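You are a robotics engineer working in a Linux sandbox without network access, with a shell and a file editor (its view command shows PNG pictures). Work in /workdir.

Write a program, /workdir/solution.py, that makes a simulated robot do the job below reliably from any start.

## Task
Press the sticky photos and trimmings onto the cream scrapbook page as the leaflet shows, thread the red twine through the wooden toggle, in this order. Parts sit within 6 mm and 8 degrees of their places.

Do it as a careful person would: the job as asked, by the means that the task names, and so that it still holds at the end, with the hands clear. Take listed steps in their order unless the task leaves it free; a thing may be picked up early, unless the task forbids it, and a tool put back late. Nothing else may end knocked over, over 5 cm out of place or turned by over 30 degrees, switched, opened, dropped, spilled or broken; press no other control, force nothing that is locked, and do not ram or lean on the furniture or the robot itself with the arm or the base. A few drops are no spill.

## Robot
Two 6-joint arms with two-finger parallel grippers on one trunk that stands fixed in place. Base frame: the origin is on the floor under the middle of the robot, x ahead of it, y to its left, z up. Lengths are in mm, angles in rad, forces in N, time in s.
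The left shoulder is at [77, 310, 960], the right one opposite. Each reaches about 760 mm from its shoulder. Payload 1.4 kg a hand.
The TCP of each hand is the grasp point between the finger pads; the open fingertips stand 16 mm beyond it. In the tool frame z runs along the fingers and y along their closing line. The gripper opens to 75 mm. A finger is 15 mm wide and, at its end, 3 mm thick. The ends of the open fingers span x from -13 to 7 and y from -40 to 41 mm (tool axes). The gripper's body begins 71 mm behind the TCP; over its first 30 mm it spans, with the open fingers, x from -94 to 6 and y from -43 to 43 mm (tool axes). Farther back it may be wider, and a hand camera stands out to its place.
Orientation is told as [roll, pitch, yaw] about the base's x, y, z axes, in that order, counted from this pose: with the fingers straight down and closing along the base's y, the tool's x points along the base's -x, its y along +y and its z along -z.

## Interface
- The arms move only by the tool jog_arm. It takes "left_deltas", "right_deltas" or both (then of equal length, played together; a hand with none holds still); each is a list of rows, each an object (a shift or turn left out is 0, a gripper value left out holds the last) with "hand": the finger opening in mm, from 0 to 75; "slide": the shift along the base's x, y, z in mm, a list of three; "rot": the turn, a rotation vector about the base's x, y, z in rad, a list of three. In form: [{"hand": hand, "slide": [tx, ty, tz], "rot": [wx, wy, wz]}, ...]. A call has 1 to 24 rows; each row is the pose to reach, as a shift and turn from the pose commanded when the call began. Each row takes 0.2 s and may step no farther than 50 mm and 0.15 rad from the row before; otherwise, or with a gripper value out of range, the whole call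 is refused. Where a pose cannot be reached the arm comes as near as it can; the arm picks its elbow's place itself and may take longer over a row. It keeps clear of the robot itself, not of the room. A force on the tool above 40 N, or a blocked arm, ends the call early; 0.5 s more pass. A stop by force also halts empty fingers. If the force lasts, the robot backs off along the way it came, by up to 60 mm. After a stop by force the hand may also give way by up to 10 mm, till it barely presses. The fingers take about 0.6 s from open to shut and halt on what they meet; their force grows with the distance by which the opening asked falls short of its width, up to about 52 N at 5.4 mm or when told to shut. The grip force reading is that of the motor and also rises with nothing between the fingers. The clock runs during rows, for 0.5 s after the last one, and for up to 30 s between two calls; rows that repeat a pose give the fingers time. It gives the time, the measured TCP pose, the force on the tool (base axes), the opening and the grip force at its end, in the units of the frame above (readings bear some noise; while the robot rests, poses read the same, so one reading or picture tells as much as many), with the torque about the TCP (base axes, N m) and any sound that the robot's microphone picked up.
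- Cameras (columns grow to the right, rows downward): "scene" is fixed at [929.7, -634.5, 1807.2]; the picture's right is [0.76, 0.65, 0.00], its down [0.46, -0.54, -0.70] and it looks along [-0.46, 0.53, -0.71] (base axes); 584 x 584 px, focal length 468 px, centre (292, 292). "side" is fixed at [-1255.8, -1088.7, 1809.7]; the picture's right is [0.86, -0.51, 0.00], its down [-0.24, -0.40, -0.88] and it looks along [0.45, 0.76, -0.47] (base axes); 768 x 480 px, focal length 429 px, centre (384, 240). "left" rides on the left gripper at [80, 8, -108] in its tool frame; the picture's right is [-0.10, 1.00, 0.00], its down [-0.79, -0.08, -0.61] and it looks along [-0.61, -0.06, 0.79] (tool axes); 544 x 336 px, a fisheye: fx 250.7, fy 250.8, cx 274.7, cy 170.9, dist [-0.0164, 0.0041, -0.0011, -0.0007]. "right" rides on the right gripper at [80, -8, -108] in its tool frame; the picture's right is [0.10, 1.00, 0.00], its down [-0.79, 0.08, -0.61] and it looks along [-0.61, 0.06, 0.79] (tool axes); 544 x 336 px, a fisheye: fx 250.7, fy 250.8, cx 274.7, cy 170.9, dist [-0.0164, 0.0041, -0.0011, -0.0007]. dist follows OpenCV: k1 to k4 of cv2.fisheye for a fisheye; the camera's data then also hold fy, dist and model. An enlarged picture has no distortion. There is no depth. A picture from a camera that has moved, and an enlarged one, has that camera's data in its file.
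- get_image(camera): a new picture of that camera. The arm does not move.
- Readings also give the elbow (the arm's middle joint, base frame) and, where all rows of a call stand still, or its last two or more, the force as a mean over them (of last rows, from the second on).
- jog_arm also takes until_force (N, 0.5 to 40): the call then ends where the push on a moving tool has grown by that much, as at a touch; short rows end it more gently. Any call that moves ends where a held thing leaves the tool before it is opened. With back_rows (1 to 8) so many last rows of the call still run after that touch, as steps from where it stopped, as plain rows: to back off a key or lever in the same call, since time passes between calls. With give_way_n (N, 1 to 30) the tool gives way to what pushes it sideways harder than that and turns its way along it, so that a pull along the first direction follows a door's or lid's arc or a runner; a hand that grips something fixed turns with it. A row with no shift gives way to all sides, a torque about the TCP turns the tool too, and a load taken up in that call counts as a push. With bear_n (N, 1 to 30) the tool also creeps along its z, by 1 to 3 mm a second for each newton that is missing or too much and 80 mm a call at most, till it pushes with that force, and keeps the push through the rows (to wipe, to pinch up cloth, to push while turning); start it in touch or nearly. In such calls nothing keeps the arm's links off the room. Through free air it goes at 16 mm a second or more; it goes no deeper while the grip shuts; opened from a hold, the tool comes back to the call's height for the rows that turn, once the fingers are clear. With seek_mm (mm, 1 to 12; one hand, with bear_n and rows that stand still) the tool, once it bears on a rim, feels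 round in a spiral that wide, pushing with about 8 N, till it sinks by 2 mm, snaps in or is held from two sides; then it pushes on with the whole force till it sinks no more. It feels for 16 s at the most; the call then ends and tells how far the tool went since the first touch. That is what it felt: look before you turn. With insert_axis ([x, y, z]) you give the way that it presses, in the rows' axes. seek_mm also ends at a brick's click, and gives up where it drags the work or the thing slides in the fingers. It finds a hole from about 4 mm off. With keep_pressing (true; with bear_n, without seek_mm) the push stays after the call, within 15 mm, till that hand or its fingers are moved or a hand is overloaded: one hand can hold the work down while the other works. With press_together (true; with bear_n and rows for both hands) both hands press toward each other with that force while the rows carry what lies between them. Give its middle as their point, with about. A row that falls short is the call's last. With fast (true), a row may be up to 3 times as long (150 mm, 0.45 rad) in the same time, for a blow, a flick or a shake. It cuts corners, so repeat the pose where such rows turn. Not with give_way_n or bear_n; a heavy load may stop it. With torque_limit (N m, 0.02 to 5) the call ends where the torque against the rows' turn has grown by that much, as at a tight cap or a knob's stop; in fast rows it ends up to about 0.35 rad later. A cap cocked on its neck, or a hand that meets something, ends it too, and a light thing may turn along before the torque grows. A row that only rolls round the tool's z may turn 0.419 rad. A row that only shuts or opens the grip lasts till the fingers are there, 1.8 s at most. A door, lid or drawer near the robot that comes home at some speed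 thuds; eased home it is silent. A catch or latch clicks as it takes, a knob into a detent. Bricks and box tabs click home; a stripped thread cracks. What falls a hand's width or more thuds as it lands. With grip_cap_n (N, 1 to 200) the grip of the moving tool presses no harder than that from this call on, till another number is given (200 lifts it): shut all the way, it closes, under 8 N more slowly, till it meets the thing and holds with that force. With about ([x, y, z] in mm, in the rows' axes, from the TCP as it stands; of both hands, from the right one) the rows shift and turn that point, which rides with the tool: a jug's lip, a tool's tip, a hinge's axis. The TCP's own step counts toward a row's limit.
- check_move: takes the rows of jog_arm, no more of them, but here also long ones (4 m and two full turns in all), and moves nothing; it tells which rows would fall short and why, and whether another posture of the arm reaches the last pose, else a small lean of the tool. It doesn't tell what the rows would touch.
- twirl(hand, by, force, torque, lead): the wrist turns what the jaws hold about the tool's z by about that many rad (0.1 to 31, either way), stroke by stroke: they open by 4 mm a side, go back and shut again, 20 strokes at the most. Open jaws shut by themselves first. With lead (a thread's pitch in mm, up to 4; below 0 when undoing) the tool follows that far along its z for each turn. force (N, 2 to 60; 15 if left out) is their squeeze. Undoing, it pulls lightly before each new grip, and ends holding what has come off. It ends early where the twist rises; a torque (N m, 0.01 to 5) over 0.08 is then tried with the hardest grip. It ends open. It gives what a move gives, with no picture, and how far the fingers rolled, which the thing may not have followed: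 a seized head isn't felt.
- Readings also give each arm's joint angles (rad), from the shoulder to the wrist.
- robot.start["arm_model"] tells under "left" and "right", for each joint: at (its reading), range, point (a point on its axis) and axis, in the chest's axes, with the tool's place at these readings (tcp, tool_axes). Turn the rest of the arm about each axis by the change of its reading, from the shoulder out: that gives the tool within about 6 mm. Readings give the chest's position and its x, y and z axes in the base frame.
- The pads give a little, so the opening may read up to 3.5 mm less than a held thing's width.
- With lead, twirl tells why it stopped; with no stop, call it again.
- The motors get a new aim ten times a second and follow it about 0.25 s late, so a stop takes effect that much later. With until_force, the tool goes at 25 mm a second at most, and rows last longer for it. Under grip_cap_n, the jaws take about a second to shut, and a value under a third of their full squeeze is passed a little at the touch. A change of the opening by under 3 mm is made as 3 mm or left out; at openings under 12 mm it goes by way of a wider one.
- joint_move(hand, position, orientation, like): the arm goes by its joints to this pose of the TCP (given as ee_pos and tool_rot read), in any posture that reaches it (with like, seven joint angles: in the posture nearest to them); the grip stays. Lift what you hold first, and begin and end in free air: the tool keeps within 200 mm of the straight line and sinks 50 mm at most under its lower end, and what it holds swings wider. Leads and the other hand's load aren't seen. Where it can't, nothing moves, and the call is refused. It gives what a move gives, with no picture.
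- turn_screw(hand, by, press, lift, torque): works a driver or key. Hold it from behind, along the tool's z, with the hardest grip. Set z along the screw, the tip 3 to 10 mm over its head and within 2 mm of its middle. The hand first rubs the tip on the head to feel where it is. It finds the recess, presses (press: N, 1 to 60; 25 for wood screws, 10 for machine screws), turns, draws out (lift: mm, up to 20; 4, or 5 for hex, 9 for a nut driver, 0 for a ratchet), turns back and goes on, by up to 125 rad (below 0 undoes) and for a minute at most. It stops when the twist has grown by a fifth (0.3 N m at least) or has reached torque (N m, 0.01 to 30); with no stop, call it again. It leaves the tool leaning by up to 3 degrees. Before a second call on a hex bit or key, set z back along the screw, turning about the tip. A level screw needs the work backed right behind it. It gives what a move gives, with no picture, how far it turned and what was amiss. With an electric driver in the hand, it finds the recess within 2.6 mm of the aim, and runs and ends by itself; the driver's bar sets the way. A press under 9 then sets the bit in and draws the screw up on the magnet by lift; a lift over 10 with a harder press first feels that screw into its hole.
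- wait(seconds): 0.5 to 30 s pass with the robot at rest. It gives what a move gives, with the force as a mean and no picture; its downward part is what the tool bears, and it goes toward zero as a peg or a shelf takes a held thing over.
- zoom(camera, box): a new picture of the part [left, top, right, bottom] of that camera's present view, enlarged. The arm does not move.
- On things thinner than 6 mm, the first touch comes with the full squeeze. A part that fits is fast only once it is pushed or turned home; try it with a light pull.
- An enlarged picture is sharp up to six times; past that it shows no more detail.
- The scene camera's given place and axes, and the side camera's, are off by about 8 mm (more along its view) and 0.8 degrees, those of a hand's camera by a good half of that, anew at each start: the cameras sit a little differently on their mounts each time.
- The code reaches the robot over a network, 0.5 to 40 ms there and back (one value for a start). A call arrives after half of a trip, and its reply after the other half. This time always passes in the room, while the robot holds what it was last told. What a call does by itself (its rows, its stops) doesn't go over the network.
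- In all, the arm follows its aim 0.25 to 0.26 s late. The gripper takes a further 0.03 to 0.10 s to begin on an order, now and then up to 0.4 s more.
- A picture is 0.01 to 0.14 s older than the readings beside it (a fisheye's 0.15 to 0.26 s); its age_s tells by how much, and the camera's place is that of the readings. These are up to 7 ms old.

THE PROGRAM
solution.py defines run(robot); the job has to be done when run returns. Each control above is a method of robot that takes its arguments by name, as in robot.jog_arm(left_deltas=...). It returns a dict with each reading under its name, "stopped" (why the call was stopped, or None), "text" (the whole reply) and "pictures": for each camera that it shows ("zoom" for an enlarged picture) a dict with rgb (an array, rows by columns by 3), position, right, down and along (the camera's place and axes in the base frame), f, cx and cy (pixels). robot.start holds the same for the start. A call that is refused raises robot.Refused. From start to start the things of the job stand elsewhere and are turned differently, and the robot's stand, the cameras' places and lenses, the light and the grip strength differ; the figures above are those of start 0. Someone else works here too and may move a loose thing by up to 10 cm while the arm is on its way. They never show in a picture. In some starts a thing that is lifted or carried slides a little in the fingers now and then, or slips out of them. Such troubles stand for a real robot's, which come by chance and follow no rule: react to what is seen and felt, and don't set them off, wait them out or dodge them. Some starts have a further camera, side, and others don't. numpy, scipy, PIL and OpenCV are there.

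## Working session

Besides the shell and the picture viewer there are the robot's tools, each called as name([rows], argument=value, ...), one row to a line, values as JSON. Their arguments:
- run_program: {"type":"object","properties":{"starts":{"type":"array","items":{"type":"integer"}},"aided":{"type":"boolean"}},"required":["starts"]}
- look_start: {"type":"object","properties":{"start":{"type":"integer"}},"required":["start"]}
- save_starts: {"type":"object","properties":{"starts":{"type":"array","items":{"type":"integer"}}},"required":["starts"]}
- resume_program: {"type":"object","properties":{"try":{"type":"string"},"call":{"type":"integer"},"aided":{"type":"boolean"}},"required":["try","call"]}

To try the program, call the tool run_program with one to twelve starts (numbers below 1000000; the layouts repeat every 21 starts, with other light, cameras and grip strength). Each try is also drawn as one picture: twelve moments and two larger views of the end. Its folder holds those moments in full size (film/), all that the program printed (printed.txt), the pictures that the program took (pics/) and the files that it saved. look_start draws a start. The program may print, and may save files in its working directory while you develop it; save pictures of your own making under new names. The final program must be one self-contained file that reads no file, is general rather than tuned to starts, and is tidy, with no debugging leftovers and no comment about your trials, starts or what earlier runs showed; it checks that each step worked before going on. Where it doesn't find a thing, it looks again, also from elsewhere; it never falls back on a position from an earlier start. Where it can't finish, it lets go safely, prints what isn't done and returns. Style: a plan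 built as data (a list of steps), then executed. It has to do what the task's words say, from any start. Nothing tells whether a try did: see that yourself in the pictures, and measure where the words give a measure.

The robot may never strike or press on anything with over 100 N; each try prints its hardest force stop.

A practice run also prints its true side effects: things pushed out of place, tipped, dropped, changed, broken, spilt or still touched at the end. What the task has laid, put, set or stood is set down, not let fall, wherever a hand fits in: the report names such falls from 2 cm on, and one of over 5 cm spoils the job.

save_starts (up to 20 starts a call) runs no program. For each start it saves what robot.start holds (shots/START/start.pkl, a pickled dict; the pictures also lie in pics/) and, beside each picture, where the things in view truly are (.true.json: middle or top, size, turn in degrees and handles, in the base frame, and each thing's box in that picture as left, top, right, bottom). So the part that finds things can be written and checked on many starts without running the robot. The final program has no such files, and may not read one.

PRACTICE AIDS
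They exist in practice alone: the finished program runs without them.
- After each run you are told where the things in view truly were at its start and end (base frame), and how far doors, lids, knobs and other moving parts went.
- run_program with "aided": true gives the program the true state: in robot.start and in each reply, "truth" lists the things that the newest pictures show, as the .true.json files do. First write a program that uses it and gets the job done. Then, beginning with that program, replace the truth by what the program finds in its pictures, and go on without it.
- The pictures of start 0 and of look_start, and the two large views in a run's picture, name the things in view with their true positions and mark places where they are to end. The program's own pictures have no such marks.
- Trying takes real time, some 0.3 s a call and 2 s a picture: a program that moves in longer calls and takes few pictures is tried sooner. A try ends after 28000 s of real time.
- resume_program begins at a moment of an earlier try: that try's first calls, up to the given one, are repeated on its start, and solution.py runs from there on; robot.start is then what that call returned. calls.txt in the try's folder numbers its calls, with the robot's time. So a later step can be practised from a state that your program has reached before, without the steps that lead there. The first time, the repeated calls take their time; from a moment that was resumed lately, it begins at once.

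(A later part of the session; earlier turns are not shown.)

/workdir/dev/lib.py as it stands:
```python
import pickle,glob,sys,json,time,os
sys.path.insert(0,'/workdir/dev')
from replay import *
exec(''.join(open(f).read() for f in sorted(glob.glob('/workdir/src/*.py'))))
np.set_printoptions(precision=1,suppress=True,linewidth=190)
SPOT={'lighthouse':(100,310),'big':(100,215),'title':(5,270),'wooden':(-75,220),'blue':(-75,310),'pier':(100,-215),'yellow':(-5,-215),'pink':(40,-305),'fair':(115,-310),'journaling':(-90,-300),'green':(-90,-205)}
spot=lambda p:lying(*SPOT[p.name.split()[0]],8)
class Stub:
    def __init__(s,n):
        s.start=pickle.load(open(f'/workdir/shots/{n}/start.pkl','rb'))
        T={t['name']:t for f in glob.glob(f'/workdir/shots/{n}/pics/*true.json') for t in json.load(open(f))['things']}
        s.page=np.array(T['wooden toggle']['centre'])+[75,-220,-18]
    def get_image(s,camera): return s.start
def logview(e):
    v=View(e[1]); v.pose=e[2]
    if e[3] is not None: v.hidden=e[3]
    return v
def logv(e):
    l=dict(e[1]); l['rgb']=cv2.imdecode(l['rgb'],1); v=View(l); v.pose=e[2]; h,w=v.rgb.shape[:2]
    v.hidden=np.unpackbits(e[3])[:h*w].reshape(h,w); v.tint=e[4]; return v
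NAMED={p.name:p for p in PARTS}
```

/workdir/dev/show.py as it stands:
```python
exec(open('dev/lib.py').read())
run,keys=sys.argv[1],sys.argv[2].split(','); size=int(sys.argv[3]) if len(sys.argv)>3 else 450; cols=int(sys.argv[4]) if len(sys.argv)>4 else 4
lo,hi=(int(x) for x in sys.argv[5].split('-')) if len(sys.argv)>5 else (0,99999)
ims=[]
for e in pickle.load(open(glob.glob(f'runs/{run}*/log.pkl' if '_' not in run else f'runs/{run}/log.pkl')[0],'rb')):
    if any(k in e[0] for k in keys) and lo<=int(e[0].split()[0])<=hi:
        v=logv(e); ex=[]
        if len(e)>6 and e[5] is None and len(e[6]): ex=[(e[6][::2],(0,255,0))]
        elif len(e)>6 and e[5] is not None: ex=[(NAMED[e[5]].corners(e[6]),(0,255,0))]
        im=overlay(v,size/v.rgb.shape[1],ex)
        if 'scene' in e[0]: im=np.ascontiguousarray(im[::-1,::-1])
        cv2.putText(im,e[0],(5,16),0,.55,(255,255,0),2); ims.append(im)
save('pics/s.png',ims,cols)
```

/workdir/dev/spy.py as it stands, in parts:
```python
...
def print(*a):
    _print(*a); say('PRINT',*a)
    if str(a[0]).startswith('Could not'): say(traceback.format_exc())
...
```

run_program(starts=[2,3,6,9,15,17], aided=true)

```text
start 2: the program ran to its end; ended at 883 s after 826 calls; force stops 0; side effects: none; picture: runs/034_start2/film.png
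truly, at the start (base frame, mm): big wheel photo middle [545.0, 95.0, 766.0], turned -90.0 degrees; pier photo middle [545.0, -335.0, 766.0], turned -90.0 degrees; lighthouse photo middle [545.0, 190.0, 766.0], turned -90.0 degrees; title banner middle [450.0, 150.0, 766.0], turned -90.0 degrees; journaling tag middle [355.0, -420.0, 766.0], turned -90.0 degrees; fair ticket middle [560.0, -430.0, 766.0], turned -90.0 degrees; pink heart middle [484.0, -425.0, 766.0], turned -90.0 degrees; yellow star middle [442.0, -335.0, 766.0], turned -90.0 degrees; stitched green button middle [355.0, -325.0, 766.0], turned -90.0 degrees; stitched blue button middle [370.0, 190.0, 766.0], turned -90.0 degrees; wooden toggle middle [370.0, 100.0, 772.0], turned -90.0 degrees; red twine middle [562.0, 362.0, 745.0]; scrapbook page middle [445.0, -120.0, 755.0], turned -90.0 degrees; black project board middle [445.0, -120.0, 751.0], turned -90.0 degrees
truly, at the end (base frame, mm): big wheel photo middle [458.0, -29.0, 759.0], turned -84.0 degrees; pier photo middle [466.0, -119.0, 759.0], turned -90.0 degrees; lighthouse photo middle [459.0, -213.0, 759.0], turned -96.0 degrees; title banner middle [552.0, -122.0, 759.0], turned -90.0 degrees; journaling tag middle [361.0, -208.0, 759.0], turned -98.0 degrees; fair ticket middle [382.0, -121.0, 759.0], turned -98.0 degrees; pink heart middle [550.0, -4.0, 759.0], turned -78.0 degrees; yellow star middle [552.0, -236.0, 760.0], turned -90.0 degrees; stitched green button middle [332.0, -121.0, 760.0], turned -89.0 degrees; stitched blue button middle [358.0, -223.0, 767.0], turned -94.0 degrees; wooden toggle middle [364.0, -33.0, 766.0], turned -90.0 degrees; red twine middle [407.0, -4.0, 762.0]; scrapbook page middle [445.0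, -120.0, 755.0], turned -90.0 degrees; black project board middle [445.0, -120.0, 751.0], turned -90.0 degrees
Could not put the twine's tip through the toggle: the right arm was stopped on its way
The page is finished and the twine is threaded.

start 3: the program ran to its end; ended at 1010 s after 981 calls; force stops 0; side effects: none; picture: runs/034_start3/film.png
truly, at the start (base frame, mm): big wheel photo middle [595.0, 45.0, 766.0], turned -90.0 degrees; pier photo middle [595.0, -385.0, 766.0], turned -90.0 degrees; lighthouse photo middle [595.0, 140.0, 766.0], turned -90.0 degrees; title banner middle [500.0, 100.0, 766.0], turned -90.0 degrees; journaling tag middle [405.0, -470.0, 766.0], turned -90.0 degrees; fair ticket middle [610.0, -480.0, 766.0], turned -90.0 degrees; pink heart middle [534.0, -475.0, 766.0], turned -90.0 degrees; yellow star middle [492.0, -385.0, 766.0], turned -90.0 degrees; stitched green button middle [405.0, -375.0, 766.0], turned -90.0 degrees; stitched blue button middle [420.0, 140.0, 766.0], turned -90.0 degrees; wooden toggle middle [420.0, 50.0, 772.0], turned -90.0 degrees; red twine middle [612.0, 312.0, 745.0]; scrapbook page middle [495.0, -170.0, 755.0], turned -90.0 degrees; black project board middle [495.0, -170.0, 751.0], turned -90.0 degrees
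truly, at the end (base frame, mm): big wheel photo middle [510.0, -80.0, 759.0], turned -84.0 degrees; pier photo middle [519.0, -169.0, 759.0], turned -90.0 degrees; lighthouse photo middle [508.0, -262.0, 759.0], turned -96.0 degrees; title banner middle [603.0, -170.0, 759.0], turned -90.0 degrees; journaling tag middle [412.0, -258.0, 760.0], turned -98.0 degrees; fair ticket middle [430.0, -171.0, 759.0], turned -98.0 degrees; pink heart middle [602.0, -53.0, 759.0], turned -78.0 degrees; yellow star middle [604.0, -287.0, 760.0], turned -90.0 degrees; stitched green button middle [381.0, -171.0, 760.0], turned -90.0 degrees; stitched blue button middle [410.0, -273.0, 767.0], turned -93.0 degrees; wooden toggle middle [414.0, -83.0, 766.0], turned -90.0 degrees; red twine middle [434.0, -65.0, 760.0]; scrapbook page middle [495.0, -170.0, 755.0], turned -90.0 degrees; black project board middle [495.0, -170.0, 751.0], turned -90.0 degrees
Could not put the twine's tip through the toggle: the twine's tip does not go through the toggle
The page is finished and the twine is threaded.

start 6: the program ran to its end; ended at 776 s after 746 calls; force stops 0; side effects: none; picture: runs/034_start6/film.png
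truly, at the start (base frame, mm): big wheel photo middle [545.0, -5.0, 766.0], turned -90.0 degrees; pier photo middle [545.0, -435.0, 766.0], turned -90.0 degrees; lighthouse photo middle [545.0, 90.0, 766.0], turned -90.0 degrees; title banner middle [450.0, 50.0, 766.0], turned -90.0 degrees; journaling tag middle [355.0, -520.0, 766.0], turned -90.0 degrees; fair ticket middle [560.0, -530.0, 766.0], turned -90.0 degrees; pink heart middle [484.0, -525.0, 766.0], turned -90.0 degrees; yellow star middle [442.0, -435.0, 766.0], turned -90.0 degrees; stitched green button middle [355.0, -425.0, 766.0], turned -90.0 degrees; stitched blue button middle [370.0, 90.0, 766.0], turned -90.0 degrees; wooden toggle middle [370.0, 0.0, 772.0], turned -90.0 degrees; red twine middle [562.0, 262.0, 745.0]; scrapbook page middle [445.0, -220.0, 755.0], turned -90.0 degrees; black project board middle [445.0, -220.0, 751.0], turned -90.0 degrees
truly, at the end (base frame, mm): big wheel photo middle [458.0, -128.0, 760.0], turned -84.0 degrees; pier photo middle [467.0, -219.0, 759.0], turned -90.0 degrees; lighthouse photo middle [459.0, -312.0, 759.0], turned -96.0 degrees; title banner middle [551.0, -219.0, 759.0], turned -90.0 degrees; journaling tag middle [356.0, -307.0, 759.0], turned -98.0 degrees; fair ticket middle [381.0, -221.0, 759.0], turned -98.0 degrees; pink heart middle [550.0, -104.0, 760.0], turned -78.0 degrees; yellow star middle [552.0, -336.0, 759.0], turned -90.0 degrees; stitched green button middle [332.0, -221.0, 760.0], turned -89.0 degrees; stitched blue button middle [357.0, -326.0, 767.0], turned -94.0 degrees; wooden toggle middle [364.0, -133.0, 766.0], turned -90.0 degrees; red twine middle [387.0, -105.0, 761.0]; scrapbook page middle [444.0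, -220.0, 755.0], turned -90.0 degrees; black project board middle [445.0, -220.0, 751.0], turned -90.0 degrees
Could not gauge the left hand: the left hand's camera does not make out its fingertips and the page
Could not press the journaling tag onto the page: the way is out of the right arm's reach
The page is finished and the twine is threaded.

start 9: the program ran to its end; ended at 532 s after 509 calls; force stops 0; side effects: none; picture: runs/034_start9/film.png
truly, at the start (base frame, mm): big wheel photo middle [545.0, 145.0, 766.0], turned -90.0 degrees; pier photo middle [545.0, -285.0, 766.0], turned -90.0 degrees; lighthouse photo middle [545.0, 240.0, 766.0], turned -90.0 degrees; title banner middle [450.0, 200.0, 766.0], turned -90.0 degrees; journaling tag middle [355.0, -370.0, 766.0], turned -90.0 degrees; fair ticket middle [560.0, -380.0, 766.0], turned -90.0 degrees; pink heart middle [484.0, -375.0, 766.0], turned -90.0 degrees; yellow star middle [442.0, -285.0, 766.0], turned -90.0 degrees; stitched green button middle [355.0, -275.0, 766.0], turned -90.0 degrees; stitched blue button middle [370.0, 240.0, 766.0], turned -90.0 degrees; wooden toggle middle [370.0, 150.0, 772.0], turned -90.0 degrees; red twine middle [562.0, 412.0, 745.0]; scrapbook page middle [445.0, -70.0, 755.0], turned -90.0 degrees; black project board middle [445.0, -70.0, 751.0], turned -90.0 degrees
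truly, at the end (base frame, mm): big wheel photo middle [458.0, 21.0, 759.0], turned -84.0 degrees; pier photo middle [468.0, -71.0, 759.0], turned -90.0 degrees; lighthouse photo middle [458.0, -162.0, 759.0], turned -96.0 degrees; title banner middle [472.0, 152.0, 763.0], turned -90.0 degrees; journaling tag middle [361.0, -159.0, 760.0], turned -98.0 degrees; fair ticket middle [383.0, -73.0, 759.0], turned -98.0 degrees; pink heart middle [551.0, 47.0, 760.0], turned -78.0 degrees; yellow star middle [554.0, -186.0, 759.0], turned -90.0 degrees; stitched green button middle [355.0, -275.0, 766.0], turned -90.0 degrees; stitched blue button middle [370.0, 240.0, 766.0], turned -90.0 degrees; wooden toggle middle [370.0, 150.0, 772.0], turned -90.0 degrees; red twine middle [562.0, 412.0, 745.0]
Could not press the title banner onto the page: the title banner does not come to its place
Could not press the title banner onto the page: the title banner does not come to its place
Could not press the title banner onto the page: the title banner does not come to its place
Not done: press the title banner onto the page; press the wooden toggle onto the page; press the blue button onto the page; press the green button onto the page; check the page before threading; take the twine; put the twine's tip through the toggle; feed the twine through the toggle; check the finished page; check the twine; take the hands away

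start 15: the program ran to its end; ended at 821 s after 763 calls; force stops 0; side effects: none; picture: runs/034_start15/film.png
truly, at the start (base frame, mm): big wheel photo middle [545.0, 195.0, 766.0], turned -90.0 degrees; pier photo middle [545.0, -235.0, 766.0], turned -90.0 degrees; lighthouse photo middle [545.0, 290.0, 766.0], turned -90.0 degrees; title banner middle [450.0, 250.0, 766.0], turned -90.0 degrees; journaling tag middle [355.0, -320.0, 766.0], turned -90.0 degrees; fair ticket middle [560.0, -330.0, 766.0], turned -90.0 degrees; pink heart middle [484.0, -325.0, 766.0], turned -90.0 degrees; yellow star middle [442.0, -235.0, 766.0], turned -90.0 degrees; stitched green button middle [355.0, -225.0, 766.0], turned -90.0 degrees; stitched blue button middle [370.0, 290.0, 766.0], turned -90.0 degrees; wooden toggle middle [370.0, 200.0, 772.0], turned -90.0 degrees; red twine middle [562.0, 462.0, 745.0]; scrapbook page middle [445.0, -20.0, 755.0], turned -90.0 degrees; black project board middle [445.0, -20.0, 751.0], turned -90.0 degrees
truly, at the end (base frame, mm): big wheel photo middle [460.0, 71.0, 759.0], turned -84.0 degrees; pier photo middle [466.0, -22.0, 759.0], turned -90.0 degrees; lighthouse photo middle [458.0, -114.0, 759.0], turned -96.0 degrees; title banner middle [553.0, -21.0, 759.0], turned -90.0 degrees; journaling tag middle [362.0, -108.0, 760.0], turned -98.0 degrees; fair ticket middle [382.0, -22.0, 760.0], turned -98.0 degrees; pink heart middle [552.0, 95.0, 759.0], turned -78.0 degrees; yellow star middle [552.0, -136.0, 759.0], turned -90.0 degrees; stitched green button middle [332.0, -22.0, 760.0], turned -89.0 degrees; stitched blue button middle [359.0, -125.0, 767.0], turned -94.0 degrees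; wooden toggle middle [364.0, 68.0, 766.0], turned -90.0 degrees; red twine middle [394.0, 94.0, 762.0]
Could not put the twine's tip through the toggle: the right arm was stopped on its way
The page is finished and the twine is threaded.

start 17: the program ran to its end; ended at 832 s after 784 calls; force stops 0; side effects: none; picture: runs/034_start17/film.png
truly, at the start (base frame, mm): big wheel photo middle [495.0, 95.0, 766.0], turned -90.0 degrees; pier photo middle [495.0, -335.0, 766.0], turned -90.0 degrees; lighthouse photo middle [495.0, 190.0, 766.0], turned -90.0 degrees; title banner middle [400.0, 150.0, 766.0], turned -90.0 degrees; journaling tag middle [305.0, -420.0, 766.0], turned -90.0 degrees; fair ticket middle [510.0, -430.0, 766.0], turned -90.0 degrees; pink heart middle [434.0, -425.0, 766.0], turned -90.0 degrees; yellow star middle [393.0, -335.0, 766.0], turned -90.0 degrees; stitched green button middle [305.0, -325.0, 766.0], turned -90.0 degrees; stitched blue button middle [320.0, 190.0, 766.0], turned -90.0 degrees; wooden toggle middle [320.0, 100.0, 772.0], turned -90.0 degrees; red twine middle [512.0, 362.0, 745.0]; scrapbook page middle [395.0, -120.0, 755.0], turned -90.0 degrees; black project board middle [395.0, -120.0, 751.0], turned -90.0 degrees
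truly, at the end (base frame, mm): big wheel photo middle [408.0, -27.0, 759.0], turned -84.0 degrees; pier photo middle [418.0, -119.0, 759.0], turned -90.0 degrees; lighthouse photo middle [407.0, -213.0, 760.0], turned -96.0 degrees; title banner middle [501.0, -119.0, 759.0], turned -90.0 degrees; journaling tag middle [311.0, -209.0, 759.0], turned -98.0 degrees; fair ticket middle [333.0, -122.0, 759.0], turned -98.0 degrees; pink heart middle [500.0, -5.0, 759.0], turned -78.0 degrees; yellow star middle [504.0, -237.0, 759.0], turned -90.0 degrees; stitched green button middle [283.0, -121.0, 760.0], turned -89.0 degrees; stitched blue button middle [309.0, -226.0, 767.0], turned -93.0 degrees; wooden toggle middle [314.0, -32.0, 766.0], turned -90.0 degrees; red twine middle [396.0, 11.0, 761.0]; scrapbook page middle [395.0, -120.0, 755.0], turned -90.0 degrees; black project board middle [395.0, -120.0, 751.0], turned -90.0 degrees
Could not put the twine's tip through the toggle: the right arm was stopped on its way
Could not put the twine's tip through the toggle: the left arm was stopped on its way
Could not put the twine's tip through the toggle: the left arm was stopped on its way
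Not done: put the twine's tip through the toggle; feed the twine through the toggle; check the finished page; check the twine; take the hands away
```

```bash
cd /workdir; F='File "\|Traceback\|step\.action\|~~\|r=f(\|^$\|^    '; for n in 2 3 6 9 15 17; do echo "== $n"; ls -la --time-style=+%T runs/034_start$n/start.pkl runs/034_start$n/progress.txt | awk '{print $6}' | tr '\n' ' '; echo; grep "STOP\|SOUND\|NOT LOC\|PRINT" runs/034_start$n/trace.txt | cut -c1-220 | head -12; done; grep -A40 "DONE pink" runs/034_start9/trace.txt | grep -v "$F" | cut -c1-170
```

```text
== 2
06:05:40 05:33:21 
 675   722 PRINT Could not put the twine's tip through the toggle: the right arm was stopped on its way
 826   882 PRINT The page is finished and the twine is threaded.
== 3
06:06:13 05:32:38 
 772   797 PRINT Could not put the twine's tip through the toggle: the twine's tip does not go through the toggle
 981  1010 PRINT The page is finished and the twine is threaded.
== 6
05:56:49 05:32:38 
  31    42 PRINT Could not gauge the left hand: the left hand's camera does not make out its fingertips and the page
 293   306 PRINT Could not press the journaling tag onto the page: the way is out of the right arm's reach
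 746   776 PRINT The page is finished and the twine is threaded.
== 9
05:45:31 05:32:37 
 387   424 STOP jog_arm stopped in row 8 (left hand): the held thing left the tool; the commanded pose is now the measured one
 433   466 PRINT Could not press the title banner onto the page: the title banner does not come to its place
 471   497 PRINT Could not press the title banner onto the page: the title banner does not come to its place
 508   527 PRINT Could not press the title banner onto the page: the title banner does not come to its place
 509   532 PRINT Not done: press the title banner onto the page; press the wooden toggle onto the page; press the blue button onto the page; press the green button onto the page; check the page before threading; take the
== 15
06:04:01 05:33:23 
 631   682 PRINT Could not put the twine's tip through the toggle: the right arm was stopped on its way
 763   821 PRINT The page is finished and the twine is threaded.
== 17
05:58:42 05:32:38 
 664   703 PRINT Could not put the twine's tip through the toggle: the right arm was stopped on its way
 731   768 PRINT Could not put the twine's tip through the toggle: the left arm was stopped on its way
 778   820 PRINT Could not put the twine's tip through the toggle: the left arm was stopped on its way
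 784   832 PRINT Not done: put the twine's tip through the toggle; feed the twine through the toggle; check the finished page; check the twine; take the hands away
 373   406 DONE pink heart off [ 1.   1.4  0.  -0.   0. ] true [0. 1. 4. 0. 0.]
 373   406 route title banner left hand [  0.   -1.7   3.9 -90.   35. ] to [106.   0.   2.   0.   0.] lean 10
 378   412   rest title banner [  5.3 270.5   8.5   0.1   0.1] true [  5. 270.  12.   0.   0.]
 385   421   pick True open 33.2 miss [ 0.3 -0.3 -0.1]
 387   424 STOP jog_arm stopped in row 8 (left hand): the held thing left the tool; the commanded pose is now the measured one
 392   427   held title banner None moved None true [ 27. 222.   9.   0.  12.]
 392   427   set False open 0.0
 397   434   spot title banner 1.61 [ 30.  224.5  -0.7  -0.2   2.2]
 397   434 route title banner left hand [  0.   -1.7   3.9 -90.   35. ] to [106.   0.   2.   0.   0.] lean 10
 402   440   rest title banner [ 27.4 225.3   7.8   0.3   0.1] true [ 27. 222.   9.   0.  12.]
 402   440   pick False open 48.1 miss [ 3.  -1.8 29.9]
 402   440 route title banner left hand [  0.   -1.7   3.9 -90.   35. ] to [106.   0.   2.   0.   0.] lean 10
 406   443   rest title banner [ 26.6 222.7   6.3   0.2  12.4] true [ 27. 222.   9.   0.  12.]
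 406   443   pick False open 48.1 miss [-2.8  2.3 29. ]
 406   443 route title banner left hand [  0.   -1.7   3.9 -90.   35. ] to [106.   0.   2.   0.   0.] lean 10
 411   447   rest title banner [ 27.8 225.    7.8   0.2   0.1] true [ 27. 222.   9.   0.  12.]
 411   447   pick False open 48.1 miss [ 1.2 -3.2 30.5]
 411   447 route title banner left hand [  0.   -1.7   3.9 -90.   35. ] to [106.   0.   2.   0.   0.] lean 10
 415   450   rest title banner [ 26.6 222.7   6.3   0.1  12.5] true [ 27. 222.   9.   0.  12.]
 415   450   pick False open 48.1 miss [ 2.4  4.2 34.4]
 415   450 route title banner left hand [  0.   -1.7   3.9 -90.   35. ] to [106.   0.   2.   0.   0.] lean 10
 419   454   rest title banner [ 27.7 225.2   7.6   0.2   0.1] true [ 27. 222.   9.   0.  12.]
 419   454   pick False open 48.1 miss [-1.2 -3.2 29.1]
 419   454 route title banner left hand [  0.   -1.7   3.9 -90.   35. ] to [106.   0.   2.   0.   0.] lean 10
 423   457   rest title banner [ 26.6 222.7   6.3   0.1  12.5] true [ 27. 222.   9.   0.  12.]
 423   457   pick False open 48.1 miss [ 1.8  4.1 33.8]
 423   457 route title banner left hand [  0.   -1.7   3.9 -90.   35. ] to [106.   0.   2.   0.   0.] lean 10
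 429   462   rest title banner [ 27.7 225.1   7.6   0.2   0.1] true [ 27. 222.   9.   0.  12.]
 429   462   pick False open 48.1 miss [-1.3 -3.2 29.4]
 429   462 route title banner left hand [  0.   -1.7   3.9 -90.   35. ] to [106.   0.   2.   0.   0.] lean 10
 433   466   rest title banner [ 26.6 222.7   6.3   0.2  12.5] true [ 27. 222.   9.   0.  12.]
 433   466   pick False open 48.1 miss [ 1.9  3.4 33.4]
 433   466 PRINT Could not press the title banner onto the page: the title banner does not come to its place
```

```bash
cd /workdir && python - <<'E'
import pickle,numpy as np
np.set_printoptions(precision=1,suppress=True)
for run,n in (('034_start2',675),('034_start15',631),('034_start17',664),('034_start17',731)):
    C=pickle.load(open(f'runs/{run}/calls.pkl','rb'))
    r=C[n-1]; print(run,r[0],r[1],len(list(r[2].values())[0])); t=r[3]['text']; print(t[:t.index('t:')+1][:500] if 't:' in t else t[:400]); print(r[3]['stopped'],r[3]['left_ee_pos'],r[3]['right_ee_pos'],r[3]['left_tool_rot'],r[3]['right_tool_rot'])
E
F='File "\|Traceback\|step\.action\|~~\|r=f(\|^$'; grep -B8 -A22 "PRINT Could not press" runs/034_start6/trace.txt | grep -v "$F" | cut -c1-170; grep -A100 "DONE green" runs/034_start3/trace.txt | grep -v "$F\|rest\|^    " | cut -c1-190 | head -50
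```

```text
034_start2 675 jog_arm 3
t
None [417.1, -34.0, 788.7] [373.2, -152.9, 906.8] [0.005, -0.101, -0.054] [0.004, -0.209, 1.585]
034_start15 631 jog_arm 3
t
None [434.9, 65.3, 785.5] [379.2, -44.5, 911.3] [0.021, 0.08, -0.208] [-0.028, -0.197, 1.602]
034_start17 664 jog_arm 4
t
None [378.4, -33.0, 786.0] [324.6, -161.2, 899.4] [0.002, -0.091, -0.067] [0.019, -0.167, 1.567]
034_start17 731 jog_arm 4
t
None [327.8, 81.0, 909.0] [345.6, -38.0, 787.3] [0.004, -0.241, -1.634] [-0.04, 0.01, -0.248]
 257   268 route journaling tag right hand [  0.   2.   1. -90.   0.] to [-84. -88.   2.  -8.   0.] lean 0
 261   274   rest journaling tag [ -89.7 -300.     8.1    0.1    0. ] true [ -90. -300.   12.    0.    0.]
 268   283   pick True open 41.4 miss [ 1.6 -0.2  0.1]
 273   288   held journaling tag [-81.6 -88.   30.6  -8.1   0.8] moved [ 1.8  0.4  1.6 -0.1 -0.5  0.4] true [-82. -89.  34.  -8.   0.]
 283   297   held journaling tag [-83.3 -87.5   7.3  -8.2   0.3] moved [ 0.  -0.   0.  -0.1  0.2 -0. ] true [-84. -88.  10.  -8.   1.]
 289   303   set True open 53.3
 293   306   rest journaling tag [-87.8 -87.    2.2  -7.8   0. ] true [-88. -87.   5.  -8.   0.]
 293   306 route journaling tag right hand [ 0.  2.  1. 90.  0.] to [-84. -88.   2.  -8.   0.] lean 0
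 293   306 PRINT Could not press the journaling tag onto the page: the way is out of the right arm's reach
    self.place(part)
    picked = self.pick(part, carry)
    arm.travel(at_level(expected @ carry.hand, HOVER_Z + min(0, expected[2, 3])), carry.opening)
    if not self.move(pose, opening=opening):
    complete = self.follow(self.line(pose, step), opening, learn)
 667   695 DONE green button off [ 0.9  0.6 -0.   0.4  0. ] true [1. 0. 4. 1. 0.]
 672   702   spot green button 1.68 [-112.7   -0.3    7.4    0.4    0.1]
 672   702 route green button right hand [0. 0. 1. 0. 0.] to [-112.    0.    2.    0.    0.] lean 0
 681   712   pick True open 27.2 miss [-0.6 -0.1 -0.1]
 686   715   held green button [-110.9    0.2   19.7    0.5    1.9] moved [-0.5 -0.  -0.3 -0.8  1.9 -0. ] true [-110.    0.   24.    0.    0.]
 690   718   held green button [-112.1   -1.5    6.6   -0.     0.1] moved [-0.   0.   0.   0.1  0.  -0. ] true [-112.   -2.   11.    0.    2.]
 694   722   set True open 39.2
 711   740   push True right [-111.    -0.8    9.6   22.4    0.3] F [ 0.6  0.6 13.1]
 715   742 DONE green button off [ 0.5 -1.1  0.  -1.2  0. ] true [ 1. -1.  4.  0.  0.]
 715   742 REVIEWED [('lighthouse', array([ 0., -1.,  0.,  0.])), ('pier', array([2., 0., 0., 0.])), ('wheel', array([ 1., -2., -0.,  0.])), ('fair', array([-3.,  0.,  0.,  0.])), ('journali
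 720   749   strands [213] [ 65.7 467.2  -9.   65.5 500.2  -9. ]
 724   751   strands [212] [ 65.3 466.9  -9.   64.8 499.7  -9. ]
 733   757   end (52, array([ 66.7, 466.2, -12.8,  90.8, 464.9,  -3. , 115.3, 463.4,  -7. ])) exp [ 65.3 466.9  -9.  118.  462.9  -9. ]
 747   772   pinch [106.7 464.   -7.2  -3.9  20. ] got [107.2 463.7  -8.7  -3.8  19.9] 0.0 [-1.7 -0.1  0.5]
 747   772 took left [107.2 463.7  -8.7  -3.8  19.9] [-39.6  -0.2  10.   -6.9   0.2   8.7] (array([118., 484.,  -9.]), np.float64(0.0), array([ 66., 499., 100., 463., 159., 473., 157., 497.]
 748   774   att [  5. -10. -20.]
 759   790   end None exp [-51.4  87.4  23.1 -19.1  90.2  27.5]
 759   790   see False [-9.7 88.4 19.9  5.  22.3] tip in hand [-39.6  -0.2  10. ] way [99.6 -0.8  9.1] tip in hole [30.5  1.8  8.2]
 766   794   end None exp [-50.5  88.1  22.2 -18.2  90.8  26.7]
 766   794   see False [-9.8 88.4 19.7  5.  22.3] tip in hand [-39.6  -0.2  10. ] way [99.6 -0.8  9.1] tip in hole [30.2  1.8  8. ]
 772   797   end None exp [-50.5  88.2  22.  -18.3  90.9  26.5]
 772   797   see False [-9.9 88.5 19.5  5.  22.3] tip in hand [-39.6  -0.2  10. ] way [99.6 -0.8  9.1] tip in hole [30.1  1.9  7.8]
 772   797 PRINT Could not put the twine's tip through the toggle: the twine's tip does not go through the toggle
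<run_path>.Failed: the twine's tip does not go through the toggle
 782   811   strands [104, 48, 6] [ 37.1 127.8   7.  -26.5  57.3   7. ]
 787   814   strands [109, 37, 7] [ 37.3 127.6   7.  -27.7  52.4   7. ]
 795   820   end (55, array([-26.3,  52.1,   2.8, -23.1,  77.9,  10.1,  -1.7,  91.7,   9.7])) exp [-27.7  52.4   7.   -1.3  92.1   7. ]
 819   846   pinch [-13.3  88.3   9.9  24.2  15. ] got [-12.   89.4  11.1  24.3  15.1] 0.0 [-0.4 -0.5  2.1]
 819   846 took right [-12.   89.4  11.1  24.3  15.1] [-29.6 -28.1  -0.6 -10.   -2.2   2.5] (array([ 15., 137.,   6.]), np.float64(12.0), array([-26.,  51., -26.,  51.,  35., 234.,  35., 234
 820   847   att [-45.   0.   0.]
 831   860   end (35, array([-53.9,  82.9,   5.4, -39.8,  88.5,  13.1, -24.2,  92. ,  18.7])) exp [-56.   85.   14.  -23.8  89.8  16.9]
 831   860   see False [-15.6  84.7  14.1 -44.3   0.6] tip in hand [-29.6 -28.1  -0.6] way [53.4 82.8 17. ] tip in hole [24.3 -1.1 -0.2]
 838   864   end (36, array([-54.2,  82.4,   4.5, -39.3,  88.2,  12.5, -23.7,  91.7,  17.7])) exp [-56.4  85.2  13.7 -24.2  90.1  16.7]
 838   864   see True [-15.6  84.7  14.1 -44.3   0.6] tip in hand [-25.4 -29.9  -9.9] way [27.9 86.  42.7] tip in hole [26.  -5.  -9.5]
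 838   864   att [-45.   0.   0.]
 847   872   end (36, array([-64.8,  84.6,   9.1, -51.4,  90.2,  20. , -36.2,  93.6,  27.1])) exp [-68.4  84.5  13.6 -35.9  93.   27.1]
 847   872   see True [-28.8  86.3  23.3 -45.1   0.3] tip in hand [-23.8 -28.2 -14.4] way [22.3 79.3 56.7] tip in hole [15.  -2.9 -5. ]
 861   885   end (36, array([-68. ,  89.2,  12.2, -55.1,  94.3,  24. , -40.1,  97.2,  31.8])) exp [-69.1  86.5  14.5 -38.9  95.2  32.5]
 861   885   see True [-32.7  90.2  28.5 -44.8   0.2] tip in hand [-23.9 -27.1 -16.5] way [22.5 75.5 61.6] tip in hole [11.8  1.7 -1.9]
 865   889   lined True [5.6 0.  0.8]
 874   897   end (14, array([-98.3,  79.7,   5.2, -92.1,  81.3,   8.4, -87.1,  83. ,  11.4])) exp [-95.1  78.1  -2.1 -82.9  84.4   8.6]
 874   897   inserted True [-59.   79.3  14.5 -45.    0.2] (array([-20., 116.,   8.]), np.float64(16.0), array([-98.,  79., -49.,  76.,  23., 202.,  23., 202.])) [-81.  86.  12.   0.   0.]
 881   907   strands [62, 22] [-11.2  86.    6.  -70.3  92.7   6. ]
 881   907   sides [70, 20] [array([-76.8,  85.4, -45. ,  84.8, -11.2,  85.9]), array([-84.2,  86. , -90.8,  78.8, -98.2,  73.8])] (array([-22., 118.,   8.]), np.float64(13.0), array([-98., 
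 892   920   pinch [-40.   84.2   1.9  -5.7   5. ] got [-39.   84.1   3.5  -5.7   5. ] 0.0 [-0.8 -0.   2.1]
 901   929   strands [70, 50] [ -7.2  89.8   6.  -70.1  85.6   6. ]
 901   929   sides [76, 46] [array([-76.9,  86. , -39.8,  77.5,  -7.1,  89.8]), array([ -84.1,   85.7, -102.7,   82.9, -113.6,   63.7])] (array([-38., 104.,   9.]), np.float64(13.0), array([
 922   950   pinch [-37.9  77.1   1.9  -9.5   5. ] got [-36.8  77.8   3.6  -9.4   5. ] 0.0 [-1.4 -0.5  0.8]
 930   959   strands [83, 60, 55] [-67.8  80.8   6.  -23.2 128.5   6. ]
 930   959   sides [93, 51] [array([-76.8,  86.2, -39.1,  85.3, -23.2, 128.5]), array([ -84.2,   86.2, -105.7,   98.8, -127.8,   94. ])] (array([-61., 105.,   6.]), np.float64(13.0), array([
```

```bash
cd /workdir && python - <<'E'
import pickle,numpy as np
for run,n in (('034_start2',675),('034_start17',731)):
    C=pickle.load(open(f'runs/{run}/calls.pkl','rb'))
    r=C[n-1]; print([l[:400] for l in r[3]['text'].split('\n') if not l.startswith(('left_','right_','chest','truth'))][:5])
E
python dev/show.py 034_start3 end 400 5 750-880
```

```text
['t: 722.5', 'right hand out of reach, approached as far as the arm can: row 1 (row 1: the arm would meet the other arm; short by 17.0 mm and 0.105 rad)', "right joints allow a turn about the tool's z of: [0.0, 0.0]"]
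['t: 768.5', 'left hand out of reach, approached as far as the arm can: row 1 (row 1: the arm would meet the other arm; short by 12.0 mm and 0.087 rad)', "left joints allow a turn about the tool's z of: [0.0, -0.698]"]
```

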